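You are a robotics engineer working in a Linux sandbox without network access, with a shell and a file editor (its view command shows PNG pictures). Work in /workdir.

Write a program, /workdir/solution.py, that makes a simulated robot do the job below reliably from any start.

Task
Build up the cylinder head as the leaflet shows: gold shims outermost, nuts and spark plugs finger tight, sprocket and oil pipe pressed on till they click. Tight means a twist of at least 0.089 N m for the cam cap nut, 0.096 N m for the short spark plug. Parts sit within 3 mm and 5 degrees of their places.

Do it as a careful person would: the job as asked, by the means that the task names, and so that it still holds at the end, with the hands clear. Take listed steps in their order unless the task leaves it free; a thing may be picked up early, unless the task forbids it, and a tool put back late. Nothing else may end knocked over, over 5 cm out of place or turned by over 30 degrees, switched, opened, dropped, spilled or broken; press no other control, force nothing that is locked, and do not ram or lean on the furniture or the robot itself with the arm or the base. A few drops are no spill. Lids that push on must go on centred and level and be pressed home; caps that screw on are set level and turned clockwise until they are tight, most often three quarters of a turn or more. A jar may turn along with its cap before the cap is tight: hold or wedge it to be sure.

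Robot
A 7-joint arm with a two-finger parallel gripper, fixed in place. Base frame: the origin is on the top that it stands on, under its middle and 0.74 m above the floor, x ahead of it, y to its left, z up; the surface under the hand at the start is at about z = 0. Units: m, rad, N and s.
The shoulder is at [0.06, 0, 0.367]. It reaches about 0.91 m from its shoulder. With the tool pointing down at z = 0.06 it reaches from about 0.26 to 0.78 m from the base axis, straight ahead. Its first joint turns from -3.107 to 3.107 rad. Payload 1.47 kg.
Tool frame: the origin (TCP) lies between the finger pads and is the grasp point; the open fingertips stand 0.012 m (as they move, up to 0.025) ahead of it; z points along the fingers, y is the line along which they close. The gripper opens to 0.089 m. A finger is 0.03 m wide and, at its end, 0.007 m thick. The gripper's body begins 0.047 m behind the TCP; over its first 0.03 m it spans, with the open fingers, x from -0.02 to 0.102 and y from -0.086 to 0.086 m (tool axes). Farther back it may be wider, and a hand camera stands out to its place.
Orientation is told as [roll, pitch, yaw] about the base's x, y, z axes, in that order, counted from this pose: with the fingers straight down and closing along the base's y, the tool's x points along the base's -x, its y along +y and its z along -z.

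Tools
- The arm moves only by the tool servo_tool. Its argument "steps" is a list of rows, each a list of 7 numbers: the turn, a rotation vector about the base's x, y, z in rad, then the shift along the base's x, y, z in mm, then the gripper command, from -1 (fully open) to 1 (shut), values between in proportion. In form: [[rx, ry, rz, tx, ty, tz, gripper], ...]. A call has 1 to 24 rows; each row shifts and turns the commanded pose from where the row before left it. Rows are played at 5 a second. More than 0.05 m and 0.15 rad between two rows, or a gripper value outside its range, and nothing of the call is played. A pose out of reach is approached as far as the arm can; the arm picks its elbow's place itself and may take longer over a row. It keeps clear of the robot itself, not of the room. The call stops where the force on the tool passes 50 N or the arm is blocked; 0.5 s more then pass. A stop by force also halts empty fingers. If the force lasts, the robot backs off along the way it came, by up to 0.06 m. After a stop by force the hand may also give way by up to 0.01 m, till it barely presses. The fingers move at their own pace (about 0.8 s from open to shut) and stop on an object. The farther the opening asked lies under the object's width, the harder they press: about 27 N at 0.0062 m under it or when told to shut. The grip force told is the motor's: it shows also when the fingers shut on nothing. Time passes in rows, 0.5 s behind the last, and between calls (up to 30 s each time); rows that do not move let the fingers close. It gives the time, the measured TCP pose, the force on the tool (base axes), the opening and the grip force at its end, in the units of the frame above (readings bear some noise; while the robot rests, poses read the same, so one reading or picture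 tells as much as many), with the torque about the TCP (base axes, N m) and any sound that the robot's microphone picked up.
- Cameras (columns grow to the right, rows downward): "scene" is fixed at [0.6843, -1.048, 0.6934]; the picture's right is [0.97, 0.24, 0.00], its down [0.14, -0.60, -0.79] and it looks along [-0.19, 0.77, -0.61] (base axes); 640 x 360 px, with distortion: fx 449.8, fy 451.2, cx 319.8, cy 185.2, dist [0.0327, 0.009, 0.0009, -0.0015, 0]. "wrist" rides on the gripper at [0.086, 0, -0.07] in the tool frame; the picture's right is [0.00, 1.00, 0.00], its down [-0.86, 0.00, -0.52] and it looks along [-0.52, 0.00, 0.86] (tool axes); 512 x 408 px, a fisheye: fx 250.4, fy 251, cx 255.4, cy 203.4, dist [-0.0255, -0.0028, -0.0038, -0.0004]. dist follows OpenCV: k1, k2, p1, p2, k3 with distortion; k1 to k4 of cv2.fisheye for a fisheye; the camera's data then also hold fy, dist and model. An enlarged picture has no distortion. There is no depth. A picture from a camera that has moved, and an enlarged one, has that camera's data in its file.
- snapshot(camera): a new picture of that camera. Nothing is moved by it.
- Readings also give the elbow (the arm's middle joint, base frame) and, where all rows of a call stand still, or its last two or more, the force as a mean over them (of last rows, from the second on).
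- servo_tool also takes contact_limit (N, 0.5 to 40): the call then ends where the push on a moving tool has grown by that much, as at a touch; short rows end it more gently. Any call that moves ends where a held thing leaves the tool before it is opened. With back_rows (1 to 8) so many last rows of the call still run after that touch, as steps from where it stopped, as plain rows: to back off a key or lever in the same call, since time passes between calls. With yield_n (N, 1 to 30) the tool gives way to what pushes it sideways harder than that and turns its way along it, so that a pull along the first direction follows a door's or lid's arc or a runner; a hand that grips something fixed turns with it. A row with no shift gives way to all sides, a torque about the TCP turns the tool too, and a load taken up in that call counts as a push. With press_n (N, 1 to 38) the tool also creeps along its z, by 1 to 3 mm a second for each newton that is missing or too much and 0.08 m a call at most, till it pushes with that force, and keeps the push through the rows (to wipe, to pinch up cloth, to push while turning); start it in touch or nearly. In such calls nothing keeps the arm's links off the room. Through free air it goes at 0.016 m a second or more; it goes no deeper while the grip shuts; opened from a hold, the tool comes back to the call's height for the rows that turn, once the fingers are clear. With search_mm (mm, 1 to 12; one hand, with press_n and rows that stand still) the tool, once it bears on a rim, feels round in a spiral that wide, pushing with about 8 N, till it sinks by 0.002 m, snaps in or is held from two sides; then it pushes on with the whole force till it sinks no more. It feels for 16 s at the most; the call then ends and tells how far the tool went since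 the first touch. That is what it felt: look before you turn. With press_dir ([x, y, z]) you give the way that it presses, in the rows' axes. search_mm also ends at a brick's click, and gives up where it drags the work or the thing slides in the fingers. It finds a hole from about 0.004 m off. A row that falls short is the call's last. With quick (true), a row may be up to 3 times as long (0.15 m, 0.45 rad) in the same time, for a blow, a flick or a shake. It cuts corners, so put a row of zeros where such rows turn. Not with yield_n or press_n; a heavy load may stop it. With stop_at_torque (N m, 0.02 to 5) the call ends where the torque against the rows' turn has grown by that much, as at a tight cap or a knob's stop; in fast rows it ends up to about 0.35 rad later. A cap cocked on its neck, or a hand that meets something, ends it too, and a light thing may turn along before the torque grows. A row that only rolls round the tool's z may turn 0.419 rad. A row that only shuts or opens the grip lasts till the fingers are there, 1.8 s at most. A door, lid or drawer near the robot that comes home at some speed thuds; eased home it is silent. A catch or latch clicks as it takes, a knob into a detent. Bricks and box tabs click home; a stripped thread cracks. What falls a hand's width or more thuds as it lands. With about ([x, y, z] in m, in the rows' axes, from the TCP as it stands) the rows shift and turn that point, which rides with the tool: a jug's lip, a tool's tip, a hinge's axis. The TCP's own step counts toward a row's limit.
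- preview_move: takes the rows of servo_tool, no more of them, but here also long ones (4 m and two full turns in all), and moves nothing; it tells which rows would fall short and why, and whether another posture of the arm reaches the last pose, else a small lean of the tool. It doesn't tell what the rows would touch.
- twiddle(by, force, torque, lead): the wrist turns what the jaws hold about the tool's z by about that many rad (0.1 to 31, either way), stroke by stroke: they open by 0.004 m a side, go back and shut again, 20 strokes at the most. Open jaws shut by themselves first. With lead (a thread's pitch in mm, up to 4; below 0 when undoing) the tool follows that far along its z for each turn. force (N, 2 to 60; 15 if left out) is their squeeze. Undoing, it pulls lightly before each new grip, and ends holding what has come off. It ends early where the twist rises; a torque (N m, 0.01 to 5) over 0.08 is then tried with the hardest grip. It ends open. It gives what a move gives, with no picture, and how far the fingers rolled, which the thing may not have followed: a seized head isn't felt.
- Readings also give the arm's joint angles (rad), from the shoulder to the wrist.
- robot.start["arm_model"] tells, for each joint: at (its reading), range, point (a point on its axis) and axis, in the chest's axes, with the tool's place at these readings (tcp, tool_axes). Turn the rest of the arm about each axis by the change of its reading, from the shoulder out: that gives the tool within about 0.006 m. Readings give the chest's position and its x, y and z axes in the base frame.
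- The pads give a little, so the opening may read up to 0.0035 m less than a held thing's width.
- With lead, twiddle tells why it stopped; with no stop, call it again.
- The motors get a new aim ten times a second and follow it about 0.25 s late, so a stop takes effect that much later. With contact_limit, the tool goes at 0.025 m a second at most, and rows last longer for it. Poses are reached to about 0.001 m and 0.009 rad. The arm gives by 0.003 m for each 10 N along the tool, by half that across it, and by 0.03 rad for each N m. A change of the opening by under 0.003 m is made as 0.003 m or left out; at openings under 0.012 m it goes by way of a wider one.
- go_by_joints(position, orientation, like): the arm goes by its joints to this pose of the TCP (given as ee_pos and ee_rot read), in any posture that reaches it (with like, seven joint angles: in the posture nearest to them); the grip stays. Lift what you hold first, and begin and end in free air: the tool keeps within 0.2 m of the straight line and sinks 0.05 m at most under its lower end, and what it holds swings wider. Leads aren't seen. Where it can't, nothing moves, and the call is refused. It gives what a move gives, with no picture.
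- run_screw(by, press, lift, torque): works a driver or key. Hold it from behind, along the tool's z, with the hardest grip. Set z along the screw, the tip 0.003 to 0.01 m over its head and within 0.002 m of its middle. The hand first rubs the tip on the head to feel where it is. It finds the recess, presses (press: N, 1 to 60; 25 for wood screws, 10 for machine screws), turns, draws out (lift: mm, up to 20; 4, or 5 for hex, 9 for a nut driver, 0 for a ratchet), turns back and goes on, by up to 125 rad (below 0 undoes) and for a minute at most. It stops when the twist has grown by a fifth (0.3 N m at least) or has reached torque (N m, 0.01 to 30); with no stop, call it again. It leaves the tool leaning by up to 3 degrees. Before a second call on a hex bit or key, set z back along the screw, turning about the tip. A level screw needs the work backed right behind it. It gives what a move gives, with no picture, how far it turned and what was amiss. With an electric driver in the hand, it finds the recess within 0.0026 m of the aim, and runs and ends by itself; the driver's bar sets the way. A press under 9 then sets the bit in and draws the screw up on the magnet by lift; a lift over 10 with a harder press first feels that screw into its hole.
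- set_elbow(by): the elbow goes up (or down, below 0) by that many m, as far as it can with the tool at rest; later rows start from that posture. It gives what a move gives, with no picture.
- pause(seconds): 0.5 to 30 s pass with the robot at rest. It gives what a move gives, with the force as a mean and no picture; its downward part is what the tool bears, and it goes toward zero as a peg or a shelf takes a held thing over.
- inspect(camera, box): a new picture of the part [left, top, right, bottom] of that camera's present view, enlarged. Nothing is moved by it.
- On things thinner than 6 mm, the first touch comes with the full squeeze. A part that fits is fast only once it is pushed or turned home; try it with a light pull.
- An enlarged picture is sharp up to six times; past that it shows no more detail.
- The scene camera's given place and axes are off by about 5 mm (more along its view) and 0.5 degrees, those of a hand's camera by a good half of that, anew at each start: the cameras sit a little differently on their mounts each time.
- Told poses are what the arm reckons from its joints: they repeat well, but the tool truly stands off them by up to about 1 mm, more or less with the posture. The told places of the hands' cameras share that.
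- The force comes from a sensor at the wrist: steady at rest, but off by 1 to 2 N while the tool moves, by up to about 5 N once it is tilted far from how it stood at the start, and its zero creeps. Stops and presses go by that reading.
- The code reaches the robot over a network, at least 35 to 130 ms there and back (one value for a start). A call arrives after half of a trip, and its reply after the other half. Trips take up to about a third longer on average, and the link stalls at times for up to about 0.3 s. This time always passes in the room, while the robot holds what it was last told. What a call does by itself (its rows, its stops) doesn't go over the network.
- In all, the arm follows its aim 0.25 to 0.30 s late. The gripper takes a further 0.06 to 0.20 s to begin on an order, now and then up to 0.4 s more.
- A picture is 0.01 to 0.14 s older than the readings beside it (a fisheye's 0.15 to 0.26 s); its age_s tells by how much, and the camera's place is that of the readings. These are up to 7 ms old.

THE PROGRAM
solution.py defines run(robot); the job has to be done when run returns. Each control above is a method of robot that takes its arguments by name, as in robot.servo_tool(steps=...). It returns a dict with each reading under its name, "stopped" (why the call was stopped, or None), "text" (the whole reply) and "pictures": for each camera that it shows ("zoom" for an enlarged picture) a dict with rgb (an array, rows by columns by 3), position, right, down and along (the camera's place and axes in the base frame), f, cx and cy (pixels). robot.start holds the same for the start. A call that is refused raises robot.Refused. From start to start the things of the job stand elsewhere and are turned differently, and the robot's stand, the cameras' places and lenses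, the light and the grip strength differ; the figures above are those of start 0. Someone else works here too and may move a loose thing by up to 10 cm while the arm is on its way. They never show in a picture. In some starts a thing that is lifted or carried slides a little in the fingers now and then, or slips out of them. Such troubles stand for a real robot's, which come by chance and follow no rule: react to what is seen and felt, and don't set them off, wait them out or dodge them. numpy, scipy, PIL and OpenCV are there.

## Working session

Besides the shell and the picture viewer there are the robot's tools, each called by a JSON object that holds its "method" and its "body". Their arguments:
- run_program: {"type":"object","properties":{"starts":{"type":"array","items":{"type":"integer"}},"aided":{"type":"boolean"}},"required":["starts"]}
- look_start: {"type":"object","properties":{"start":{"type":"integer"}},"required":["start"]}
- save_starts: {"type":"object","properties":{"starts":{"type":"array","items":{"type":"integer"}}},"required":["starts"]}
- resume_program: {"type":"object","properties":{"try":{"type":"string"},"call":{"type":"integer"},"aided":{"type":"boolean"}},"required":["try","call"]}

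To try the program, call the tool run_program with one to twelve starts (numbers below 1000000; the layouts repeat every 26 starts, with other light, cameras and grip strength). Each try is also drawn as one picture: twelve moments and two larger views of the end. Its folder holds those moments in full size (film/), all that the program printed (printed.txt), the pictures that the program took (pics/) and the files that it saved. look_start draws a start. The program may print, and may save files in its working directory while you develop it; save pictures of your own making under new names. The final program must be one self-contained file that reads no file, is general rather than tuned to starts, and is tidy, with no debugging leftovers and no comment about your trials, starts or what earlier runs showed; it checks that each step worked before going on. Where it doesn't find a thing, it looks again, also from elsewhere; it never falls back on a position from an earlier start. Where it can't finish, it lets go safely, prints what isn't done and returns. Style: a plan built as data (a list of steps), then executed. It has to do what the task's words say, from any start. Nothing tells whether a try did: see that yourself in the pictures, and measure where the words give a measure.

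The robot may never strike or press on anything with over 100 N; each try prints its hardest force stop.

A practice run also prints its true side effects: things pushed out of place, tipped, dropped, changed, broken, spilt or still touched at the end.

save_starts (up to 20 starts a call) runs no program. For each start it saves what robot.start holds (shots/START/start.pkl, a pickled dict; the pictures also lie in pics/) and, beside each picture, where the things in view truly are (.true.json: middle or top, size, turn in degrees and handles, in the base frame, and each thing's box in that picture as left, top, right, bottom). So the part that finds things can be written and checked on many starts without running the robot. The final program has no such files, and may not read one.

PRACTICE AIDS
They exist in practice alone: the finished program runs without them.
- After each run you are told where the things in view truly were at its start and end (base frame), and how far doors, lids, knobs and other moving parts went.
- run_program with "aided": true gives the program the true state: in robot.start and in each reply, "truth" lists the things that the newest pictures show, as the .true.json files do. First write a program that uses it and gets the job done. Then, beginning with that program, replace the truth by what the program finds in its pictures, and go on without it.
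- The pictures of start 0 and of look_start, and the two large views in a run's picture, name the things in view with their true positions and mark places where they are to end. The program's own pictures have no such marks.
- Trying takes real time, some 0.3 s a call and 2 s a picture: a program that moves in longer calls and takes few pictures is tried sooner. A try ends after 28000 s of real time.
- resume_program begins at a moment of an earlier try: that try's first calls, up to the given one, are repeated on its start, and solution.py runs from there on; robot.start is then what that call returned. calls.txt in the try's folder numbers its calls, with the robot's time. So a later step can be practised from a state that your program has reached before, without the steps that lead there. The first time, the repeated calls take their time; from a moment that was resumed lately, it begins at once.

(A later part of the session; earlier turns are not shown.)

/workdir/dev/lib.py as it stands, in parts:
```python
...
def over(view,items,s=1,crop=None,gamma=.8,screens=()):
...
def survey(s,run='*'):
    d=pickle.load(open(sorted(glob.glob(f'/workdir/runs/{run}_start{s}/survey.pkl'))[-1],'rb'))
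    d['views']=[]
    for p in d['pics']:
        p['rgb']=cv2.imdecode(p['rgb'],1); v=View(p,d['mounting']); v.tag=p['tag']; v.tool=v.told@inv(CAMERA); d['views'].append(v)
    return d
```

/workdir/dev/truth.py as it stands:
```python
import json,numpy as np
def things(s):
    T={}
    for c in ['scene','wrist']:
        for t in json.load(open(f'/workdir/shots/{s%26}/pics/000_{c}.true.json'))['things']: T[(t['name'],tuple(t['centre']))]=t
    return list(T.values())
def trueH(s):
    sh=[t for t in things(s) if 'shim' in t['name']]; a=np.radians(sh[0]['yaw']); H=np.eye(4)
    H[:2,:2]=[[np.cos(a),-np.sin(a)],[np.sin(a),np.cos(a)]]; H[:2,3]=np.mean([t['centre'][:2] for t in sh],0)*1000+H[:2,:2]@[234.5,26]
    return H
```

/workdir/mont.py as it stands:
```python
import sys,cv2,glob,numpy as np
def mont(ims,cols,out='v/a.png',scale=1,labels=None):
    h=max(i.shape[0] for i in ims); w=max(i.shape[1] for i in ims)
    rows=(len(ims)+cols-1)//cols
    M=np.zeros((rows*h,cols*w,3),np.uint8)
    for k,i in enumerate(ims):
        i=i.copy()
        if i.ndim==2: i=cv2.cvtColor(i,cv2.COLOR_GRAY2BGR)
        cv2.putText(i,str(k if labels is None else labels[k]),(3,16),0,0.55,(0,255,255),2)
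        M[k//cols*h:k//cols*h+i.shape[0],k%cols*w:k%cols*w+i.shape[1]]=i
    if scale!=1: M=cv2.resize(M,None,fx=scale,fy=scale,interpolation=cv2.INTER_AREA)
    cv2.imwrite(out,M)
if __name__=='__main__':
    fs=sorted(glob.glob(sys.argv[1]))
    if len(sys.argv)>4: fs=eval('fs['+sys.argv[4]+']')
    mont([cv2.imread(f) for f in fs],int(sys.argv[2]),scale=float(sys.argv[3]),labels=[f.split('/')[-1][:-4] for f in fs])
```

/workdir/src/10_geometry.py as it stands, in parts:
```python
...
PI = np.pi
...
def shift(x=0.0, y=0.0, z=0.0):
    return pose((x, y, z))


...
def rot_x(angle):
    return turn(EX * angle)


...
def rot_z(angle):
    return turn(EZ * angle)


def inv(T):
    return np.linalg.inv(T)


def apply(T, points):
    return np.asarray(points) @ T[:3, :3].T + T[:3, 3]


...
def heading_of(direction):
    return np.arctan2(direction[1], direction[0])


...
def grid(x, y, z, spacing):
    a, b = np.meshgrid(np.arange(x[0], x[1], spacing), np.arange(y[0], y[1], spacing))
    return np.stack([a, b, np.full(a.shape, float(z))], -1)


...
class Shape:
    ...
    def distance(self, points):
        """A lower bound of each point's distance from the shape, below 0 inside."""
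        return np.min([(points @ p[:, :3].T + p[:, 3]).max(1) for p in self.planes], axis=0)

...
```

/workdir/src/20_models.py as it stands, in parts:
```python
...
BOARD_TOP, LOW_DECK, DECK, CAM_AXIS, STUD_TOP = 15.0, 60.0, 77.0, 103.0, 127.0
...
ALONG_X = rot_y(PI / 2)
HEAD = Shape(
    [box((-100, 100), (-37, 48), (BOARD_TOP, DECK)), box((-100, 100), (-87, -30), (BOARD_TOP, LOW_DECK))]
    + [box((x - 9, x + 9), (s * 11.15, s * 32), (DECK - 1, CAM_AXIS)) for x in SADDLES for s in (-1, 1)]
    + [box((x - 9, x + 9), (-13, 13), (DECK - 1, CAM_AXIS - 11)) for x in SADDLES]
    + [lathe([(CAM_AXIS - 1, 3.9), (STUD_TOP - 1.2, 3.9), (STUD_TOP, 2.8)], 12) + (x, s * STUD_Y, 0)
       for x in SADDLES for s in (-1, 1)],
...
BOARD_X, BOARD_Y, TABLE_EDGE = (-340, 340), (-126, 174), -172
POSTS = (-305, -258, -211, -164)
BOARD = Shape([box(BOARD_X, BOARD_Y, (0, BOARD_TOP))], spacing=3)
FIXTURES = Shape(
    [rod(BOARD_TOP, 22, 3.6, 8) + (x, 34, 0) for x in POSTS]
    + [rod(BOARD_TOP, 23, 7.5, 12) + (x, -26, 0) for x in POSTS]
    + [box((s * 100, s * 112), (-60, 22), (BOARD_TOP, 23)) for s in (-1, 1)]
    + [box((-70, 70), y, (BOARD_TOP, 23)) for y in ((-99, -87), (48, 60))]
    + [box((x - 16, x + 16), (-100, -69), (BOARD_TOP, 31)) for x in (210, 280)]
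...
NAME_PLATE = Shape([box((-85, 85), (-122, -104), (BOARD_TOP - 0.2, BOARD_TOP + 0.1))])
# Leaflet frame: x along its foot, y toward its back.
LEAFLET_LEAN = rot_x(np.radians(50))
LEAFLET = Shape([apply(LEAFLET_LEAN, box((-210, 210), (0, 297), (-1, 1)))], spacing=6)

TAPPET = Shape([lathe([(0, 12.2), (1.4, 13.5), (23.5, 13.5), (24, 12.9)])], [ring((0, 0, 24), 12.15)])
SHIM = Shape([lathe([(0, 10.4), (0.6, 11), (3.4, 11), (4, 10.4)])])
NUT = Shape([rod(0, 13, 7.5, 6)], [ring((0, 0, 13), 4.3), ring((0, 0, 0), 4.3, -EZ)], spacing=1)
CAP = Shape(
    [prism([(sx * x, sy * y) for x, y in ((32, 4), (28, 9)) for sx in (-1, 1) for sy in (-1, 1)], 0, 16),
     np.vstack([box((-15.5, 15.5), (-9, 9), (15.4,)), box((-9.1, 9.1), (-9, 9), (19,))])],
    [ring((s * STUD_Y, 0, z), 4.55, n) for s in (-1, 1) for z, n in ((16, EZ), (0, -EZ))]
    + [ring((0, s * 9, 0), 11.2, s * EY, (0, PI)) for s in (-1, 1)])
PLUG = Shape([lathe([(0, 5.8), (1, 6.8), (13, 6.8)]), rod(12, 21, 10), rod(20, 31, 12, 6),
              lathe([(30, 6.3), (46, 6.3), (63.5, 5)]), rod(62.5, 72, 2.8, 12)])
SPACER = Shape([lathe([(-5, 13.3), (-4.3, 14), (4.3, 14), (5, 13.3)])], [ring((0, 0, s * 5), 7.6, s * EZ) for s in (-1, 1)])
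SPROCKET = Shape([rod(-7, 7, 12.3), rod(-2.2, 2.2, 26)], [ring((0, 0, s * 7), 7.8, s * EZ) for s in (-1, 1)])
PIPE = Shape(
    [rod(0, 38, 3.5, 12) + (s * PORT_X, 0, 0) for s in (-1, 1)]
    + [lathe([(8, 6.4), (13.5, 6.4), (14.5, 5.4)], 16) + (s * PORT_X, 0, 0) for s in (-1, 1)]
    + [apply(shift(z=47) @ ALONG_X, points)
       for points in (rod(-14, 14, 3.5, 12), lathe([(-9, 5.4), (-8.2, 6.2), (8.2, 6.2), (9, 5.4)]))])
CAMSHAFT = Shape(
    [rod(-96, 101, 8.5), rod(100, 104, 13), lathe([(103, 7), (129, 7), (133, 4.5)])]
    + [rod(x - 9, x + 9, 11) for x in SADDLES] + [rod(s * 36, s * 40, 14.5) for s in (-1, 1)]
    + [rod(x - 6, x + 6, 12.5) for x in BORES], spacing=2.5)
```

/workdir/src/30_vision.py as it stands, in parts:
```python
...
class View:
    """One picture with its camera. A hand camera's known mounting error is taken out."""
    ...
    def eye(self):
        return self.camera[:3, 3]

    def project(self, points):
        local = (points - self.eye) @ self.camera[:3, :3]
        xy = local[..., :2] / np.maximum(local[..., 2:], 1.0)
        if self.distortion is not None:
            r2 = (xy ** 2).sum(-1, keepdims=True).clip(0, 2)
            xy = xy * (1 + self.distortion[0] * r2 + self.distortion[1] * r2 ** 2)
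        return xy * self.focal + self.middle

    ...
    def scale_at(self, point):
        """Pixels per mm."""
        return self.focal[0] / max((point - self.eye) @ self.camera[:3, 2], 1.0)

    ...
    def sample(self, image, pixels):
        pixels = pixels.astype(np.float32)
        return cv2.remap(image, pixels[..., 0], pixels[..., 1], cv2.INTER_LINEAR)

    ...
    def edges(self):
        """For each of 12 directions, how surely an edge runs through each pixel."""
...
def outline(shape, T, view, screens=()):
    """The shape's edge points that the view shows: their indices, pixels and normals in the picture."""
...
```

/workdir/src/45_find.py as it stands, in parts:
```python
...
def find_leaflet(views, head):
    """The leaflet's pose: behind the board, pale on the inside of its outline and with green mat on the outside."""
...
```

{"method": "run_program", "body": {"starts": [1,4,5,7,9,10,11,12]}}

```text
start 1: the program ran to its end; ended at 40 s after 34 calls; force stops 0; side effects: none; picture: runs/014_start1/film.png
truly, at the start (base frame, m): bucket tappet middle [0.395, -0.503, 0.027], turned -99.0 degrees; gold valve shim middle [0.485, -0.575, 0.025], turned 90.0 degrees; bucket tappet middle [0.369, -0.332, 0.027], turned 49.0 degrees; blue valve shim middle [0.485, -0.528, 0.025], turned 90.0 degrees; bucket tappet middle [0.299, -0.379, 0.027], turned -2.0 degrees; blue valve shim middle [0.485, -0.434, 0.025], turned 90.0 degrees; bucket tappet middle [0.583, -0.269, 0.027], turned 125.0 degrees; gold valve shim middle [0.485, -0.481, 0.025], turned 90.0 degrees; twin camshaft middle [0.327, -0.251, 0.075], turned -79.0 degrees; cam bearing cap middle [0.44, -0.428, 0.025], turned -4.0 degrees; cam bearing cap middle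 [0.313, -0.45, 0.025], turned 8.0 degrees; thrust spacer middle [0.455, -0.045, 0.035], turned -180.0 degrees; cam cap nut middle [0.399, -0.621, 0.007], turned -153.0 degrees; cam cap nut middle [0.438, -0.604, 0.022], turned -146.0 degrees; cam cap nut middle [0.365, -0.402, 0.022], turned 87.0 degrees; cam cap nut middle [0.593, -0.15, 0.007], turned 89.0 degrees
truly, at the end (base frame, m): bucket tappet middle [0.395, -0.503, 0.027], turned -99.0 degrees; gold valve shim middle [0.485, -0.575, 0.025], turned 90.0 degrees; bucket tappet middle [0.369, -0.332, 0.027], turned 49.0 degrees; blue valve shim middle [0.485, -0.528, 0.025], turned 90.0 degrees; bucket tappet middle [0.299, -0.379, 0.027], turned -2.0 degrees; blue valve shim middle [0.485, -0.434, 0.025], turned 90.0 degrees; bucket tappet middle [0.583, -0.269, 0.027], turned 125.0 degrees; gold valve shim middle [0.485, -0.481, 0.025], turned 90.0 degrees; twin camshaft middle [0.327, -0.251, 0.075], turned -79.0 degrees; cam bearing cap middle [0.44, -0.428, 0.025], turned -4.0 degrees; cam bearing cap middle [0.313, -0.45, 0.025], turned 8.0 degrees; thrust spacer middle [0.455, -0.045, 0.035], turned -180.0 degrees; cam cap nut middle [0.399, -0.621, 0.007], turned -153.0 degrees; cam cap nut middle [0.438, -0.604, 0.022], turned -146.0 degrees; cam cap nut middle [0.365, -0.402, 0.022], turned 87.0 degrees; cam cap nut middle [0.593, -0.15, 0.007], turned 89.0 degrees

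start 4: the program ran to its end; ended at 36 s after 33 calls; force stops 0; side effects: none; picture: runs/014_start4/film.png
truly, at the start (base frame, m): bucket tappet middle [0.651, 0.262, 0.012], turned 166.0 degrees; gold valve shim middle [0.535, 0.025, 0.025], turned 90.0 degrees; bucket tappet middle [0.352, 0.223, 0.027], turned -157.0 degrees; blue valve shim middle [0.535, 0.072, 0.025], turned 90.0 degrees; bucket tappet middle [0.417, 0.361, 0.027], turned -21.0 degrees; blue valve shim middle [0.535, 0.166, 0.025], turned 90.0 degrees; bucket tappet middle [0.413, 0.248, 0.027], turned -91.0 degrees; gold valve shim middle [0.535, 0.119, 0.025], turned 90.0 degrees; twin camshaft middle [0.377, 0.349, 0.075], turned -124.0 degrees; cam bearing cap middle [0.33, 0.004, 0.02], turned -123.0 degrees; cam bearing cap middle [0.395, 0.157, 0.025], turned -4.0 degrees; thrust spacer middle [0.505, 0.555, 0.035], turned -180.0 degrees; cam cap nut middle [0.504, 0.067, 0.022], turned 168.0 degrees; cam cap nut middle [0.475, 0.072, 0.022], turned 90.0 degrees; cam cap nut middle [0.354, 0.142, 0.022], turned 24.0 degrees; cam cap nut middle [0.351, 0.11, 0.022], turned -85.0 degrees
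truly, at the end (base frame, m): bucket tappet middle [0.651, 0.262, 0.012], turned 166.0 degrees; gold valve shim middle [0.535, 0.025, 0.025], turned 90.0 degrees; bucket tappet middle [0.352, 0.223, 0.027], turned -157.0 degrees; blue valve shim middle [0.535, 0.072, 0.025], turned 90.0 degrees; bucket tappet middle [0.417, 0.361, 0.027], turned -21.0 degrees; blue valve shim middle [0.535, 0.166, 0.025], turned 90.0 degrees; bucket tappet middle [0.413, 0.248, 0.027], turned -91.0 degrees; gold valve shim middle [0.535, 0.119, 0.025], turned 90.0 degrees; twin camshaft middle [0.377, 0.349, 0.075], turned -124.0 degrees; cam bearing cap middle [0.33, 0.004, 0.02], turned -123.0 degrees; cam bearing cap middle [0.395, 0.157, 0.025], turned -4.0 degrees; thrust spacer middle [0.505, 0.555, 0.035], turned -180.0 degrees; cam cap nut middle [0.504, 0.067, 0.022], turned 168.0 degrees; cam cap nut middle [0.475, 0.072, 0.022], turned 90.0 degrees; cam cap nut middle [0.354, 0.142, 0.022], turned 24.0 degrees; cam cap nut middle [0.351, 0.11, 0.022], turned -85.0 degrees

start 5: the program ran to its end; ended at 37 s after 33 calls; force stops 0; side effects: none; picture: runs/014_start5/film.png
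truly, at the start (base frame, m): bucket tappet middle [0.648, 0.379, 0.012], turned -176.0 degrees; gold valve shim middle [0.535, 0.075, 0.025], turned 90.0 degrees; bucket tappet middle [0.347, 0.14, 0.027], turned 165.0 degrees; blue valve shim middle [0.535, 0.122, 0.025], turned 90.0 degrees; bucket tappet middle [0.417, 0.417, 0.027], turned -116.0 degrees; blue valve shim middle [0.535, 0.216, 0.025], turned 90.0 degrees; bucket tappet middle [0.65, 0.119, 0.012], turned -20.0 degrees; gold valve shim middle [0.535, 0.169, 0.025], turned 90.0 degrees; twin camshaft middle [0.377, 0.399, 0.075], turned -115.0 degrees; cam bearing cap middle [0.311, 0.291, 0.009], turned -123.0 degrees; cam bearing cap middle [0.364, 0.068, 0.025], turned -37.0 degrees; thrust spacer middle [0.505, 0.605, 0.035], turned -180.0 degrees; cam cap nut middle [0.44, 0.029, 0.007], turned -59.0 degrees; cam cap nut middle [0.42, 0.073, 0.022], turned -39.0 degrees; cam cap nut middle [0.394, 0.221, 0.022], turned 53.0 degrees; cam cap nut middle [0.48, 0.51, 0.022], turned -51.0 degrees
truly, at the end (base frame, m): bucket tappet middle [0.648, 0.379, 0.012], turned -176.0 degrees; gold valve shim middle [0.535, 0.075, 0.025], turned 90.0 degrees; bucket tappet middle [0.347, 0.14, 0.027], turned 165.0 degrees; blue valve shim middle [0.535, 0.122, 0.025], turned 90.0 degrees; bucket tappet middle [0.417, 0.417, 0.027], turned -116.0 degrees; blue valve shim middle [0.535, 0.216, 0.025], turned 90.0 degrees; bucket tappet middle [0.65, 0.119, 0.012], turned -20.0 degrees; gold valve shim middle [0.535, 0.169, 0.025], turned 90.0 degrees; twin camshaft middle [0.377, 0.399, 0.075], turned -115.0 degrees; cam bearing cap middle [0.311, 0.291, 0.009], turned -123.0 degrees; cam bearing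 cap middle [0.364, 0.068, 0.025], turned -37.0 degrees; thrust spacer middle [0.505, 0.605, 0.035], turned -180.0 degrees; cam cap nut middle [0.44, 0.029, 0.007], turned -59.0 degrees; cam cap nut middle [0.42, 0.073, 0.022], turned -39.0 degrees; cam cap nut middle [0.394, 0.221, 0.022], turned 53.0 degrees; cam cap nut middle [0.48, 0.51, 0.022], turned -51.0 degrees

start 7: the program ran to its end; ended at 40 s after 33 calls; force stops 0; side effects: none; picture: runs/014_start7/film.png
truly, at the start (base frame, m): bucket tappet middle [0.486, 0.278, 0.027], turned -92.0 degrees; gold valve shim middle [0.675, 0.385, 0.025], turned 180.0 degrees; bucket tappet middle [0.405, 0.271, 0.027], turned -92.0 degrees; blue valve shim middle [0.628, 0.385, 0.025], turned 180.0 degrees; bucket tappet middle [0.643, 0.457, 0.027], turned 143.0 degrees; blue valve shim middle [0.534, 0.385, 0.025], turned 180.0 degrees; bucket tappet middle [0.321, 0.274, 0.027], turned -140.0 degrees; gold valve shim middle [0.581, 0.385, 0.025], turned 180.0 degrees; twin camshaft middle [0.352, 0.227, 0.075], turned -3.0 degrees; cam bearing cap middle [0.663, 0.208, 0.025], turned 86.0 degrees; cam bearing cap middle [0.603, 0.244, 0.025], turned 91.0 degrees; thrust spacer middle [0.145, 0.355, 0.035], turned -90.0 degrees; cam cap nut middle [0.722, 0.265, 0.007], turned 103.0 degrees; cam cap nut middle [0.731, 0.3, 0.007], turned -35.0 degrees; cam cap nut middle [0.52, 0.461, 0.022], turned -20.0 degrees; cam cap nut middle [0.237, 0.175, 0.007], turned -56.0 degrees
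truly, at the end (base frame, m): bucket tappet middle [0.486, 0.278, 0.027], turned -92.0 degrees; gold valve shim middle [0.675, 0.385, 0.025], turned 180.0 degrees; bucket tappet middle [0.405, 0.271, 0.027], turned -92.0 degrees; blue valve shim middle [0.628, 0.385, 0.025], turned 180.0 degrees; bucket tappet middle [0.643, 0.457, 0.027], turned 143.0 degrees; blue valve shim middle [0.534, 0.385, 0.025], turned 180.0 degrees; bucket tappet middle [0.321, 0.274, 0.027], turned -140.0 degrees; gold valve shim middle [0.581, 0.385, 0.025], turned 180.0 degrees; twin camshaft middle [0.352, 0.227, 0.075], turned -3.0 degrees; cam bearing cap middle [0.663, 0.208, 0.025], turned 86.0 degrees; cam bearing cap middle [0.603, 0.244, 0.025], turned 91.0 degrees; thrust spacer middle [0.145, 0.355, 0.035], turned -90.0 degrees; cam cap nut middle [0.722, 0.265, 0.007], turned 103.0 degrees; cam cap nut middle [0.731, 0.3, 0.007], turned -35.0 degrees; cam cap nut middle [0.52, 0.461, 0.022], turned -20.0 degrees; cam cap nut middle [0.237, 0.175, 0.007], turned -56.0 degrees

start 9: the program ran to its end; ended at 42 s after 33 calls; force stops 0; side effects: none; picture: runs/014_start9/film.png
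truly, at the start (base frame, m): bucket tappet middle [0.522, -0.008, 0.027], turned -104.0 degrees; gold valve shim middle [0.435, 0.025, 0.025], turned 90.0 degrees; bucket tappet middle [0.238, 0.228, 0.027], turned -92.0 degrees; blue valve shim middle [0.435, 0.072, 0.025], turned 90.0 degrees; bucket tappet middle [0.552, 0.205, 0.012], turned -158.0 degrees; blue valve shim middle [0.435, 0.166, 0.025], turned 90.0 degrees; bucket tappet middle [0.348, 0.2, 0.027], turned -173.0 degrees; gold valve shim middle [0.435, 0.119, 0.025], turned 90.0 degrees; twin camshaft middle [0.277, 0.349, 0.075], turned -85.0 degrees; cam bearing cap middle [0.269, 0.09, 0.025], turned -89.0 degrees; cam bearing cap middle [0.566, 0.083, 0.009], turned -170.0 degrees; thrust spacer middle [0.405, 0.555, 0.035], turned -180.0 degrees; cam cap nut middle [0.338, 0.016, 0.022], turned 146.0 degrees; cam cap nut middle [0.381, -0.029, 0.007], turned -112.0 degrees; cam cap nut middle [0.519, 0.139, 0.022], turned 95.0 degrees; cam cap nut middle [0.482, 0.149, 0.022], turned -120.0 degrees
truly, at the end (base frame, m): bucket tappet middle [0.522, -0.008, 0.027], turned -104.0 degrees; gold valve shim middle [0.435, 0.025, 0.025], turned 90.0 degrees; bucket tappet middle [0.238, 0.228, 0.027], turned -92.0 degrees; blue valve shim middle [0.435, 0.072, 0.025], turned 90.0 degrees; bucket tappet middle [0.552, 0.205, 0.012], turned -158.0 degrees; blue valve shim middle [0.435, 0.166, 0.025], turned 90.0 degrees; bucket tappet middle [0.348, 0.2, 0.027], turned -173.0 degrees; gold valve shim middle [0.435, 0.119, 0.025], turned 90.0 degrees; twin camshaft middle [0.277, 0.349, 0.075], turned -85.0 degrees; cam bearing cap middle [0.269, 0.09, 0.025], turned -89.0 degrees; cam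 bearing cap middle [0.566, 0.083, 0.009], turned -170.0 degrees; thrust spacer middle [0.405, 0.555, 0.035], turned -180.0 degrees; cam cap nut middle [0.338, 0.016, 0.022], turned 146.0 degrees; cam cap nut middle [0.381, -0.029, 0.007], turned -112.0 degrees; cam cap nut middle [0.519, 0.139, 0.022], turned 95.0 degrees; cam cap nut middle [0.482, 0.149, 0.022], turned -120.0 degrees

start 10: the program ran to its end; ended at 39 s after 34 calls; force stops 0; side effects: none; picture: runs/014_start10/film.png
truly, at the start (base frame, m): bucket tappet middle [0.738, 0.128, 0.013], turned 141.0 degrees; gold valve shim middle [0.75, -0.064, 0.025], turned 135.0 degrees; bucket tappet middle [0.827, -0.056, 0.012], turned -104.0 degrees; blue valve shim middle [0.716, -0.03, 0.025], turned 135.0 degrees; bucket tappet middle [0.491, 0.037, 0.027], turned -135.0 degrees; blue valve shim middle [0.65, 0.036, 0.025], turned 135.0 degrees; bucket tappet middle [0.533, 0.281, 0.027], turned -85.0 degrees; gold valve shim middle [0.683, 0.003, 0.025], turned 135.0 degrees; twin camshaft middle [0.409, 0.053, 0.075], turned -53.0 degrees; cam bearing cap middle [0.633, -0.145, 0.025], turned 135.0 degrees; cam bearing cap middle [0.554, -0.143, 0.025], turned -115.0 degrees; thrust spacer middle [0.354, 0.29, 0.035], turned -135.0 degrees; cam cap nut middle [0.727, -0.088, 0.022], turned 32.0 degrees; cam cap nut middle [0.692, -0.076, 0.022], turned -56.0 degrees; cam cap nut middle [0.771, 0.053, 0.022], turned -2.0 degrees; cam cap nut middle [0.569, -0.197, 0.007], turned -165.0 degrees
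truly, at the end (base frame, m): bucket tappet middle [0.738, 0.128, 0.013], turned 141.0 degrees; gold valve shim middle [0.75, -0.064, 0.025], turned 135.0 degrees; bucket tappet middle [0.827, -0.056, 0.012], turned -104.0 degrees; blue valve shim middle [0.716, -0.03, 0.025], turned 135.0 degrees; bucket tappet middle [0.491, 0.037, 0.027], turned -135.0 degrees; blue valve shim middle [0.65, 0.036, 0.025], turned 135.0 degrees; bucket tappet middle [0.533, 0.281, 0.027], turned -85.0 degrees; gold valve shim middle [0.683, 0.003, 0.025], turned 135.0 degrees; twin camshaft middle [0.409, 0.053, 0.075], turned -53.0 degrees; cam bearing cap middle [0.633, -0.145, 0.025], turned 135.0 degrees; cam bearing cap middle [0.554, -0.143, 0.025], turned -115.0 degrees; thrust spacer middle [0.354, 0.29, 0.035], turned -135.0 degrees; cam cap nut middle [0.727, -0.088, 0.022], turned 32.0 degrees; cam cap nut middle [0.692, -0.076, 0.022], turned -56.0 degrees; cam cap nut middle [0.771, 0.053, 0.022], turned -2.0 degrees; cam cap nut middle [0.569, -0.197, 0.007], turned -165.0 degrees

start 11: the program ran to its end; ended at 38 s after 33 calls; force stops 0; side effects: none; picture: runs/014_start11/film.png
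truly, at the start (base frame, m): bucket tappet middle [0.439, 0.107, 0.027], turned 96.0 degrees; gold valve shim middle [0.485, 0.025, 0.025], turned 90.0 degrees; bucket tappet middle [0.602, 0.027, 0.012], turned -46.0 degrees; blue valve shim middle [0.485, 0.072, 0.025], turned 90.0 degrees; bucket tappet middle [0.254, 0.064, 0.013], turned 94.0 degrees; blue valve shim middle [0.485, 0.166, 0.025], turned 90.0 degrees; bucket tappet middle [0.255, 0.262, 0.013], turned -88.0 degrees; gold valve shim middle [0.485, 0.119, 0.025], turned 90.0 degrees; twin camshaft middle [0.327, 0.349, 0.075], turned -69.0 degrees; cam bearing cap middle [0.323, -0.01, 0.02], turned 36.0 degrees; cam bearing cap middle [0.575, 0.147, 0.025], turned 3.0 degrees; thrust spacer middle [0.455, 0.555, 0.035], turned -180.0 degrees; cam cap nut middle [0.445, 0.029, 0.022], turned 64.0 degrees; cam cap nut middle [0.425, 0.072, 0.022], turned 90.0 degrees; cam cap nut middle [0.276, 0.308, 0.007], turned -5.0 degrees; cam cap nut middle [0.3, 0.388, 0.022], turned 81.0 degrees
truly, at the end (base frame, m): bucket tappet middle [0.439, 0.107, 0.027], turned 96.0 degrees; gold valve shim middle [0.485, 0.025, 0.025], turned 90.0 degrees; bucket tappet middle [0.602, 0.027, 0.012], turned -46.0 degrees; blue valve shim middle [0.485, 0.072, 0.025], turned 90.0 degrees; bucket tappet middle [0.254, 0.064, 0.013], turned 94.0 degrees; blue valve shim middle [0.485, 0.166, 0.025], turned 90.0 degrees; bucket tappet middle [0.255, 0.262, 0.013], turned -88.0 degrees; gold valve shim middle [0.485, 0.119, 0.025], turned 90.0 degrees; twin camshaft middle [0.327, 0.349, 0.075], turned -69.0 degrees; cam bearing cap middle [0.323, -0.01, 0.02], turned 36.0 degrees; cam bearing cap middle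 [0.575, 0.147, 0.025], turned 3.0 degrees; thrust spacer middle [0.455, 0.555, 0.035], turned -180.0 degrees; cam cap nut middle [0.445, 0.029, 0.022], turned 64.0 degrees; cam cap nut middle [0.425, 0.072, 0.022], turned 90.0 degrees; cam cap nut middle [0.276, 0.308, 0.007], turned -5.0 degrees; cam sprocket middle [0.455, 0.62, 0.048], turned 0.0 degrees

start 12: the program ran to its end; ended at 39 s after 32 calls; force stops 0; side effects: none; picture: runs/014_start12/film.png
truly, at the start (base frame, m): bucket tappet middle [0.513, -0.306, 0.027], turned -94.0 degrees; gold valve shim middle [0.361, -0.325, 0.025], turned 45.0 degrees; bucket tappet middle [0.412, -0.336, 0.027], turned 136.0 degrees; blue valve shim middle [0.394, -0.292, 0.025], turned 45.0 degrees; bucket tappet middle [0.372, -0.407, 0.012], turned 157.0 degrees; blue valve shim middle [0.46, -0.226, 0.025], turned 45.0 degrees; bucket tappet middle [0.392, -0.135, 0.027], turned 7.0 degrees; gold valve shim middle [0.427, -0.259, 0.025], turned 45.0 degrees; twin camshaft middle [0.478, 0.015, 0.075], turned -45.0 degrees; cam bearing cap middle [0.36, -0.187, 0.025], turned -92.0 degrees; cam bearing cap middle [0.431, 0.001, 0.025], turned -127.0 degrees; thrust spacer middle [0.714, 0.07, 0.035], turned 135.0 degrees; cam cap nut middle [0.297, -0.287, 0.022], turned 99.0 degrees; cam cap nut middle [0.266, -0.272, 0.022], turned 81.0 degrees; cam cap nut middle [0.23, -0.23, 0.022], turned -43.0 degrees; cam cap nut middle [0.373, -0.042, 0.022], turned -40.0 degrees
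truly, at the end (base frame, m): bucket tappet middle [0.513, -0.306, 0.027], turned -94.0 degrees; gold valve shim middle [0.361, -0.325, 0.025], turned 45.0 degrees; bucket tappet middle [0.412, -0.336, 0.027], turned 136.0 degrees; blue valve shim middle [0.394, -0.292, 0.025], turned 45.0 degrees; bucket tappet middle [0.372, -0.407, 0.012], turned 157.0 degrees; blue valve shim middle [0.46, -0.226, 0.025], turned 45.0 degrees; bucket tappet middle [0.392, -0.135, 0.027], turned 7.0 degrees; gold valve shim middle [0.427, -0.259, 0.025], turned 45.0 degrees; twin camshaft middle [0.478, 0.015, 0.075], turned -45.0 degrees; cam bearing cap middle [0.36, -0.187, 0.025], turned -92.0 degrees; cam bearing cap middle [0.431, 0.001, 0.025], turned -127.0 degrees; thrust spacer middle [0.714, 0.07, 0.035], turned 135.0 degrees; cam cap nut middle [0.297, -0.287, 0.022], turned 99.0 degrees; cam cap nut middle [0.266, -0.272, 0.022], turned 81.0 degrees; cam cap nut middle [0.23, -0.23, 0.022], turned -43.0 degrees; cam cap nut middle [0.373, -0.042, 0.022], turned -40.0 degrees
```

```bash
cd /workdir/dev && cat > t16.py <<'E'
from lib import *
ims=[]
for s in (0,7,12,10):
    d=survey(s); lv=[v for v in d['views'] if v.tag=='leaf']; sc=View(d['scene2'])
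    L=find_leaflet(lv,d['head'])
    ims+=[over(sc,[(LEAFLET,L)],s=1.2)]
mont(ims,2,'../v/a.png',scale=1)
E
python3 t16.py
```

```text
(no output)
```

View /workdir/v/a.png

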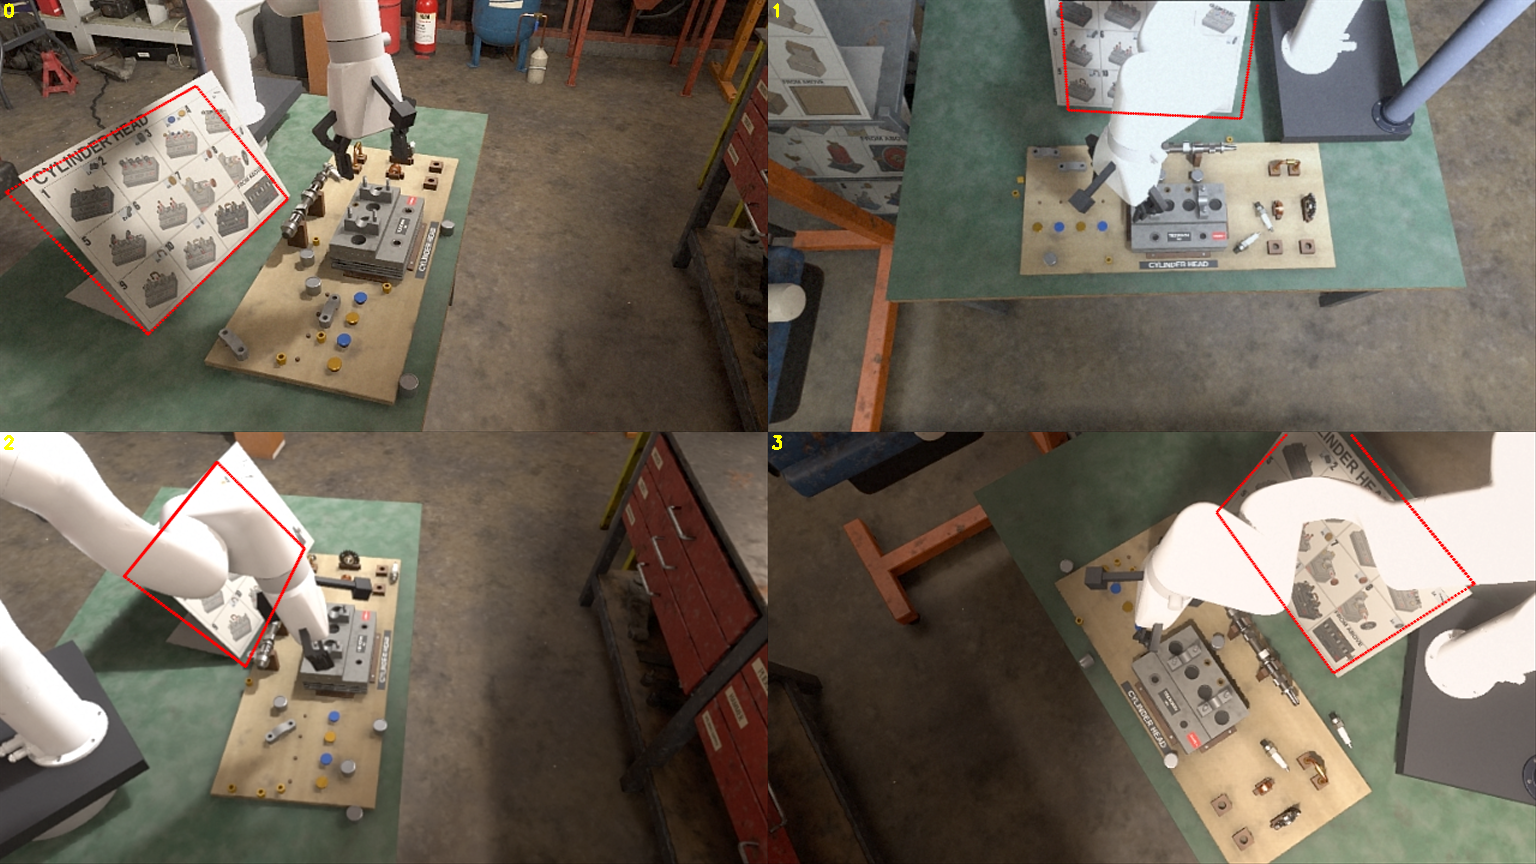

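```bash
cd /workdir/dev && cat > t17.py <<'E'
from lib import *
d=survey(0); sc=View(d['scene2'])
px=np.array([(148,336),(291,194),(213,71),(20,168)])/1.2
def corners(x):
    T=shift(x[0],x[1])@rot_z(x[2])@rot_x(x[3]); return apply(T,[(-x[4]/2,0,0),(x[4]/2,0,0),(x[4]/2,x[5],0),(-x[4]/2,x[5],0)])
L=find_leaflet([v for v in d['views'] if v.tag=='leaf'],d['head'])
r=least_squares(lambda x:(sc.project(corners(x))-px).ravel(),[*L[:2,3],heading_of(L[:,0]),.9,420,297])
print(r.x,np.degrees(r.x[3]),r.fun,corners(r.x)[:,2])
E
python3 t17.py
```

```text
[ 210.47 -352.34    1.37    1.08  422.9   308.19] 62.009879857729175 [ 0.86 -3.11 -0.33  3.08  0.87 -2.97 -1.14  2.85] [  0.     0.   272.14 272.14]
```

```bash
cd /workdir && sed -i 's/LEAFLET_LEAN = rot_x(np.radians(50))/LEAFLET_LEAN = rot_x(np.radians(62))/; s/box((-210, 210), (0, 297), (-1, 1))/box((-210, 210), (0, 300), (-1, 1))/' src/20_models.py && cd dev && cat > t18.py <<'E'
from lib import *
d=survey(int(sys.argv[1])); vs=[v for v in d['views'] if v.tag=='survey']
mont([over(v,[],gamma=.9) for v in vs],4,'../v/a.png',scale=.8)
E
python3 t18.py 5
```

```text
(no output)
```

View /workdir/v/a.png

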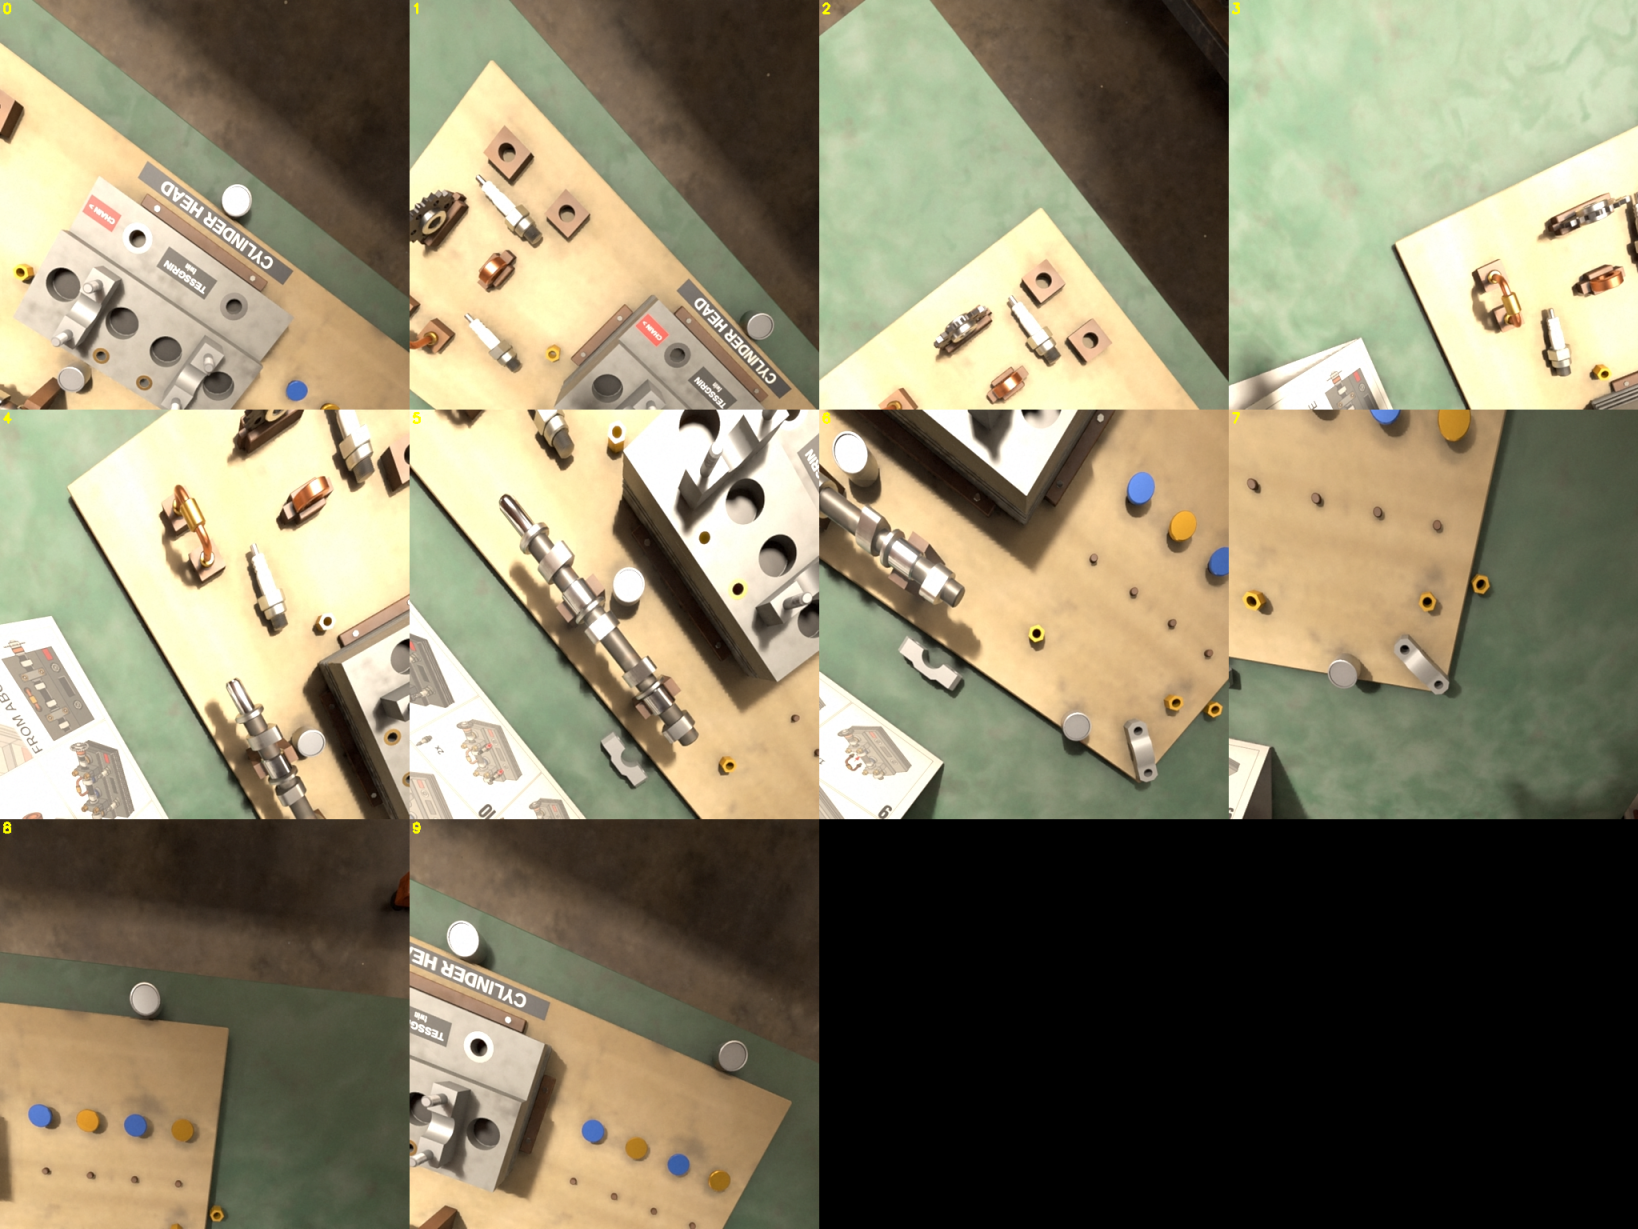

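```bash
cd /workdir && cat > src/25_kinds.py <<'E'

@dataclass(eq=False)
class Kind:
    name: str
    shape: Shape
    count: int
    rests: tuple = ()       # how it may lie: (attitude, headings to try)
    brass: bool = False


def headings(span, step):
    return np.radians(np.arange(0, span, step))


UPRIGHT, LYING, INVERTED = np.eye(4), rot_x(PI / 2), rot_x(PI)
KINDS = {kind.name: kind for kind in (
    Kind("tappet", TAPPET, 4, ((UPRIGHT, [0]), (LYING, headings(180, 15)))),
    Kind("nut", NUT, 4, ((UPRIGHT, headings(60, 20)), (LYING, headings(180, 20))), brass=True),
    Kind("cap", CAP, 2, ((UPRIGHT, headings(180, 10)), (INVERTED, headings(180, 10)), (LYING, headings(360, 10)))),
    Kind("plug", PLUG, 2, ((LYING, headings(360, 10)),)),
    Kind("gold shim", SHIM, 2), Kind("blue shim", SHIM, 2), Kind("camshaft", CAMSHAFT, 1),
    Kind("spacer", SPACER, 1), Kind("sprocket", SPROCKET, 1), Kind("oil pipe", PIPE, 1))}
HOMES = [(name, shift(x, -26.4, 23)) for name, x in zip(("gold shim", "blue shim") * 2, POSTS)] + [
    ("camshaft", shift(0, 131.6, 75) @ ALONG_X), ("spacer", shift(225.2, 3.6, 35) @ ALONG_X),
    ("sprocket", shift(290.2, 3.6, 48) @ ALONG_X), ("oil pipe", shift(250, 99, 20.5))]
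E
cat > src/47_parts.py <<'E'

def open_edges(view, bodies, head):
    """The view's crisp edges that no known body accounts for, and where it shows the bare board or mat."""
    free = np.full(view.rgb.shape[:2], 1, np.uint8)
    width = 2 * round(2.5 * view.scale_at(head[:3, 3] + view.camera[:3, 2] * 0)) + 1 if False else 7

    def pixels_of(T, points):
        return view.project(apply(T, points)).clip(-4000, 4000).astype(np.int32)

    for shape, T in [*bodies, (NAME_PLATE, head), *view.fingers]:
        for hull in shape.hulls:
            contour = cv2.convexHull(pixels_of(T, hull.points))
            cv2.fillConvexPoly(free, contour, 0)
            cv2.polylines(free, [contour], True, 0, width)
    beyond = np.array([(x, y, 0) for x in (-700, 700) for y in (TABLE_EDGE + 3, -500)])
    cv2.fillConvexPoly(free, cv2.convexHull(pixels_of(head, beyond)), 0)
    sure = view.edges.max(0) * free
    for pixel in outline(BOARD, head, view)[1].astype(int):
        cv2.circle(sure, tuple(pixel), width // 2 + 1, 0, -1)
    return sure.astype(np.float32) / 255, free


def busy_spots(views, bodies, head, x, y):
    """Places within the ranges (head frame) where something unknown lies, the plainest first."""
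    cell = 2.0
    area = grid(x, y, 0, cell)
    area[..., 2] = 10 + BOARD_TOP * (BOARD.distance(area.reshape(-1, 3) + (0, 0, 5)) < 0).reshape(area.shape[:2])
    area = apply(head, area)
    total, weight = np.zeros(area.shape[:2]), np.full(area.shape[:2], 0.3)
    for view in views:
        sure, free = open_edges(view, bodies, head)
        scale, pixels = view.scale_at(view.eye - view.camera[:3, 2] * view.eye[2] / view.camera[2, 2]), view.project(area)
        total += view.sample(cv2.GaussianBlur(sure, (0, 0), 6 * scale), pixels) * scale
        weight += view.sample(cv2.GaussianBlur(free.astype(np.float32), (0, 0), 6 * scale), pixels)
    busy = (total / weight).astype(np.float32)
    rows, columns = np.nonzero((busy >= cv2.dilate(busy, np.ones((9, 9)))) & (busy > 0.03))
    order = np.argsort(-busy[rows, columns])
    return area[rows, columns][order], busy[rows, columns][order], busy
E
cd dev && cat > t19.py <<'E'
from lib import *
from truth import *
import time
ims=[]
for s in map(int,sys.argv[1:]):
    d=survey(s); H=d['head']; vs=[v for v in d['views'] if v.tag=='survey']
    L=find_leaflet([v for v in d['views'] if v.tag=='leaf'],H)
    bodies=[(HEAD,H),(FIXTURES,H),(LEAFLET,L)]+[(KINDS[n].shape,H@T) for n,T in HOMES]
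    t=time.time(); P,sc,busy=busy_spots(vs,bodies,H,(-450,450),(-172,290))
    tr=np.array([t['centre'] for t in things(s) if t['name'].split()[-1] in('tappet','cap','nut')])*1000
    D=np.linalg.norm(P[:,None,:2]-tr[None,:,:2],axis=-1)
    print(s,len(P),round(time.time()-t,1),[(int(D[:,k].argmin()),round(D[:,k].min()),round(float(sc[D[:,k].argmin()]),2)) for k in range(len(tr))])
    im=cv2.cvtColor((busy*600).clip(0,255).astype(np.uint8),cv2.COLOR_GRAY2BGR)
    for p in apply(inv(H),tr): cv2.circle(im,(int((p[0]+450)/2),int((p[1]+172)/2)),10,(0,0,255),1)
    ims.append(im[::-1].copy())
mont(ims,3,'../v/a.png',labels=sys.argv[1:])
E
python3 t19.py 0 1 3 4 5 6 7 8 9 10 11 12 15 24
```

```text
0 302 0.5 [(30, 13, 0.44), (35, 14, 0.42), (54, 15, 0.34), (61, 14, 0.31), (57, 9, 0.32), (27, 9, 0.46), (1, 1, 0.64), (4, 3, 0.62), (2, 1, 0.64), (0, 2, 0.65)]
1 242 0.5 [(43, 15, 0.37), (39, 15, 0.38), (13, 5, 0.54), (54, 15, 0.31), (28, 8, 0.44), (15, 24, 0.5), (27, 7, 0.44), (22, 2, 0.47), (2, 2, 0.62), (34, 4, 0.41)]
3 188 0.5 [(44, 14, 0.39), (0, 4, 0.68), (46, 15, 0.37), (43, 14, 0.39), (35, 8, 0.44), (15, 24, 0.51), (9, 2, 0.55), (2, 1, 0.64), (100, 35, 0.09), (51, 3, 0.34)]
4 238 0.5 [(49, 15, 0.35), (9, 9, 0.55), (30, 16, 0.45), (38, 14, 0.41), (63, 18, 0.2), (42, 7, 0.38), (2, 1, 0.6), (35, 3, 0.42), (3, 3, 0.59), (4, 2, 0.58)]
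5 198 0.5 [(35, 17, 0.45), (52, 9, 0.32), (27, 16, 0.48), (48, 14, 0.33), (2, 18, 0.63), (4, 19, 0.61), (1, 2, 0.63), (10, 2, 0.58), (7, 4, 0.59), (3, 3, 0.63)]
6 232 0.5 [(11, 9, 0.53), (51, 12, 0.36), (61, 13, 0.33), (63, 11, 0.33), (9, 5, 0.55), (7, 9, 0.56), (12, 2, 0.53), (36, 2, 0.42), (27, 3, 0.44), (60, 4, 0.33)]
7 162 0.5 [(36, 13, 0.45), (35, 15, 0.46), (63, 13, 0.31), (17, 17, 0.52), (9, 22, 0.58), (54, 8, 0.37), (22, 5, 0.5), (1, 2, 0.68), (2, 3, 0.65), (8, 4, 0.58)]
8 240 0.5 [(55, 14, 0.33), (1, 7, 0.7), (4, 9, 0.63), (0, 6, 0.8), (25, 5, 0.48), (33, 6, 0.44), (8, 0, 0.61), (6, 3, 0.61), (3, 1, 0.63), (10, 2, 0.56)]
9 206 0.5 [(56, 16, 0.27), (23, 8, 0.5), (36, 13, 0.43), (34, 15, 0.43), (35, 8, 0.43), (5, 13, 0.63), (8, 2, 0.6), (4, 2, 0.64), (3, 2, 0.65), (7, 2, 0.61)]
10 224 0.4 [(0, 9, 0.76), (53, 12, 0.32), (33, 14, 0.45), (15, 15, 0.53), (10, 24, 0.58), (50, 12, 0.34), (5, 2, 0.61), (2, 1, 0.64), (36, 8, 0.44), (22, 7, 0.5)]
11 219 0.5 [(43, 14, 0.39), (48, 11, 0.37), (0, 3, 0.72), (3, 5, 0.67), (42, 21, 0.4), (21, 11, 0.51), (10, 1, 0.58), (28, 3, 0.49), (9, 3, 0.58), (4, 2, 0.64)]
12 189 0.5 [(15, 13, 0.49), (41, 13, 0.4), (67, 14, 0.3), (48, 12, 0.36), (4, 23, 0.61), (5, 11, 0.61), (9, 3, 0.57), (45, 3, 0.37), (39, 1, 0.41), (25, 3, 0.45)]
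15 215 0.5 [(11, 8, 0.55), (0, 5, 0.76), (36, 14, 0.42), (53, 12, 0.33), (19, 21, 0.5), (29, 12, 0.45), (8, 2, 0.6), (3, 2, 0.65), (42, 6, 0.39), (5, 2, 0.61)]
24 301 0.5 [(2, 5, 0.7), (0, 6, 0.72), (32, 17, 0.45), (50, 14, 0.35), (33, 7, 0.44), (18, 27, 0.51), (6, 1, 0.62), (7, 1, 0.6), (30, 4, 0.46), (107, 20, 0.13)]
```

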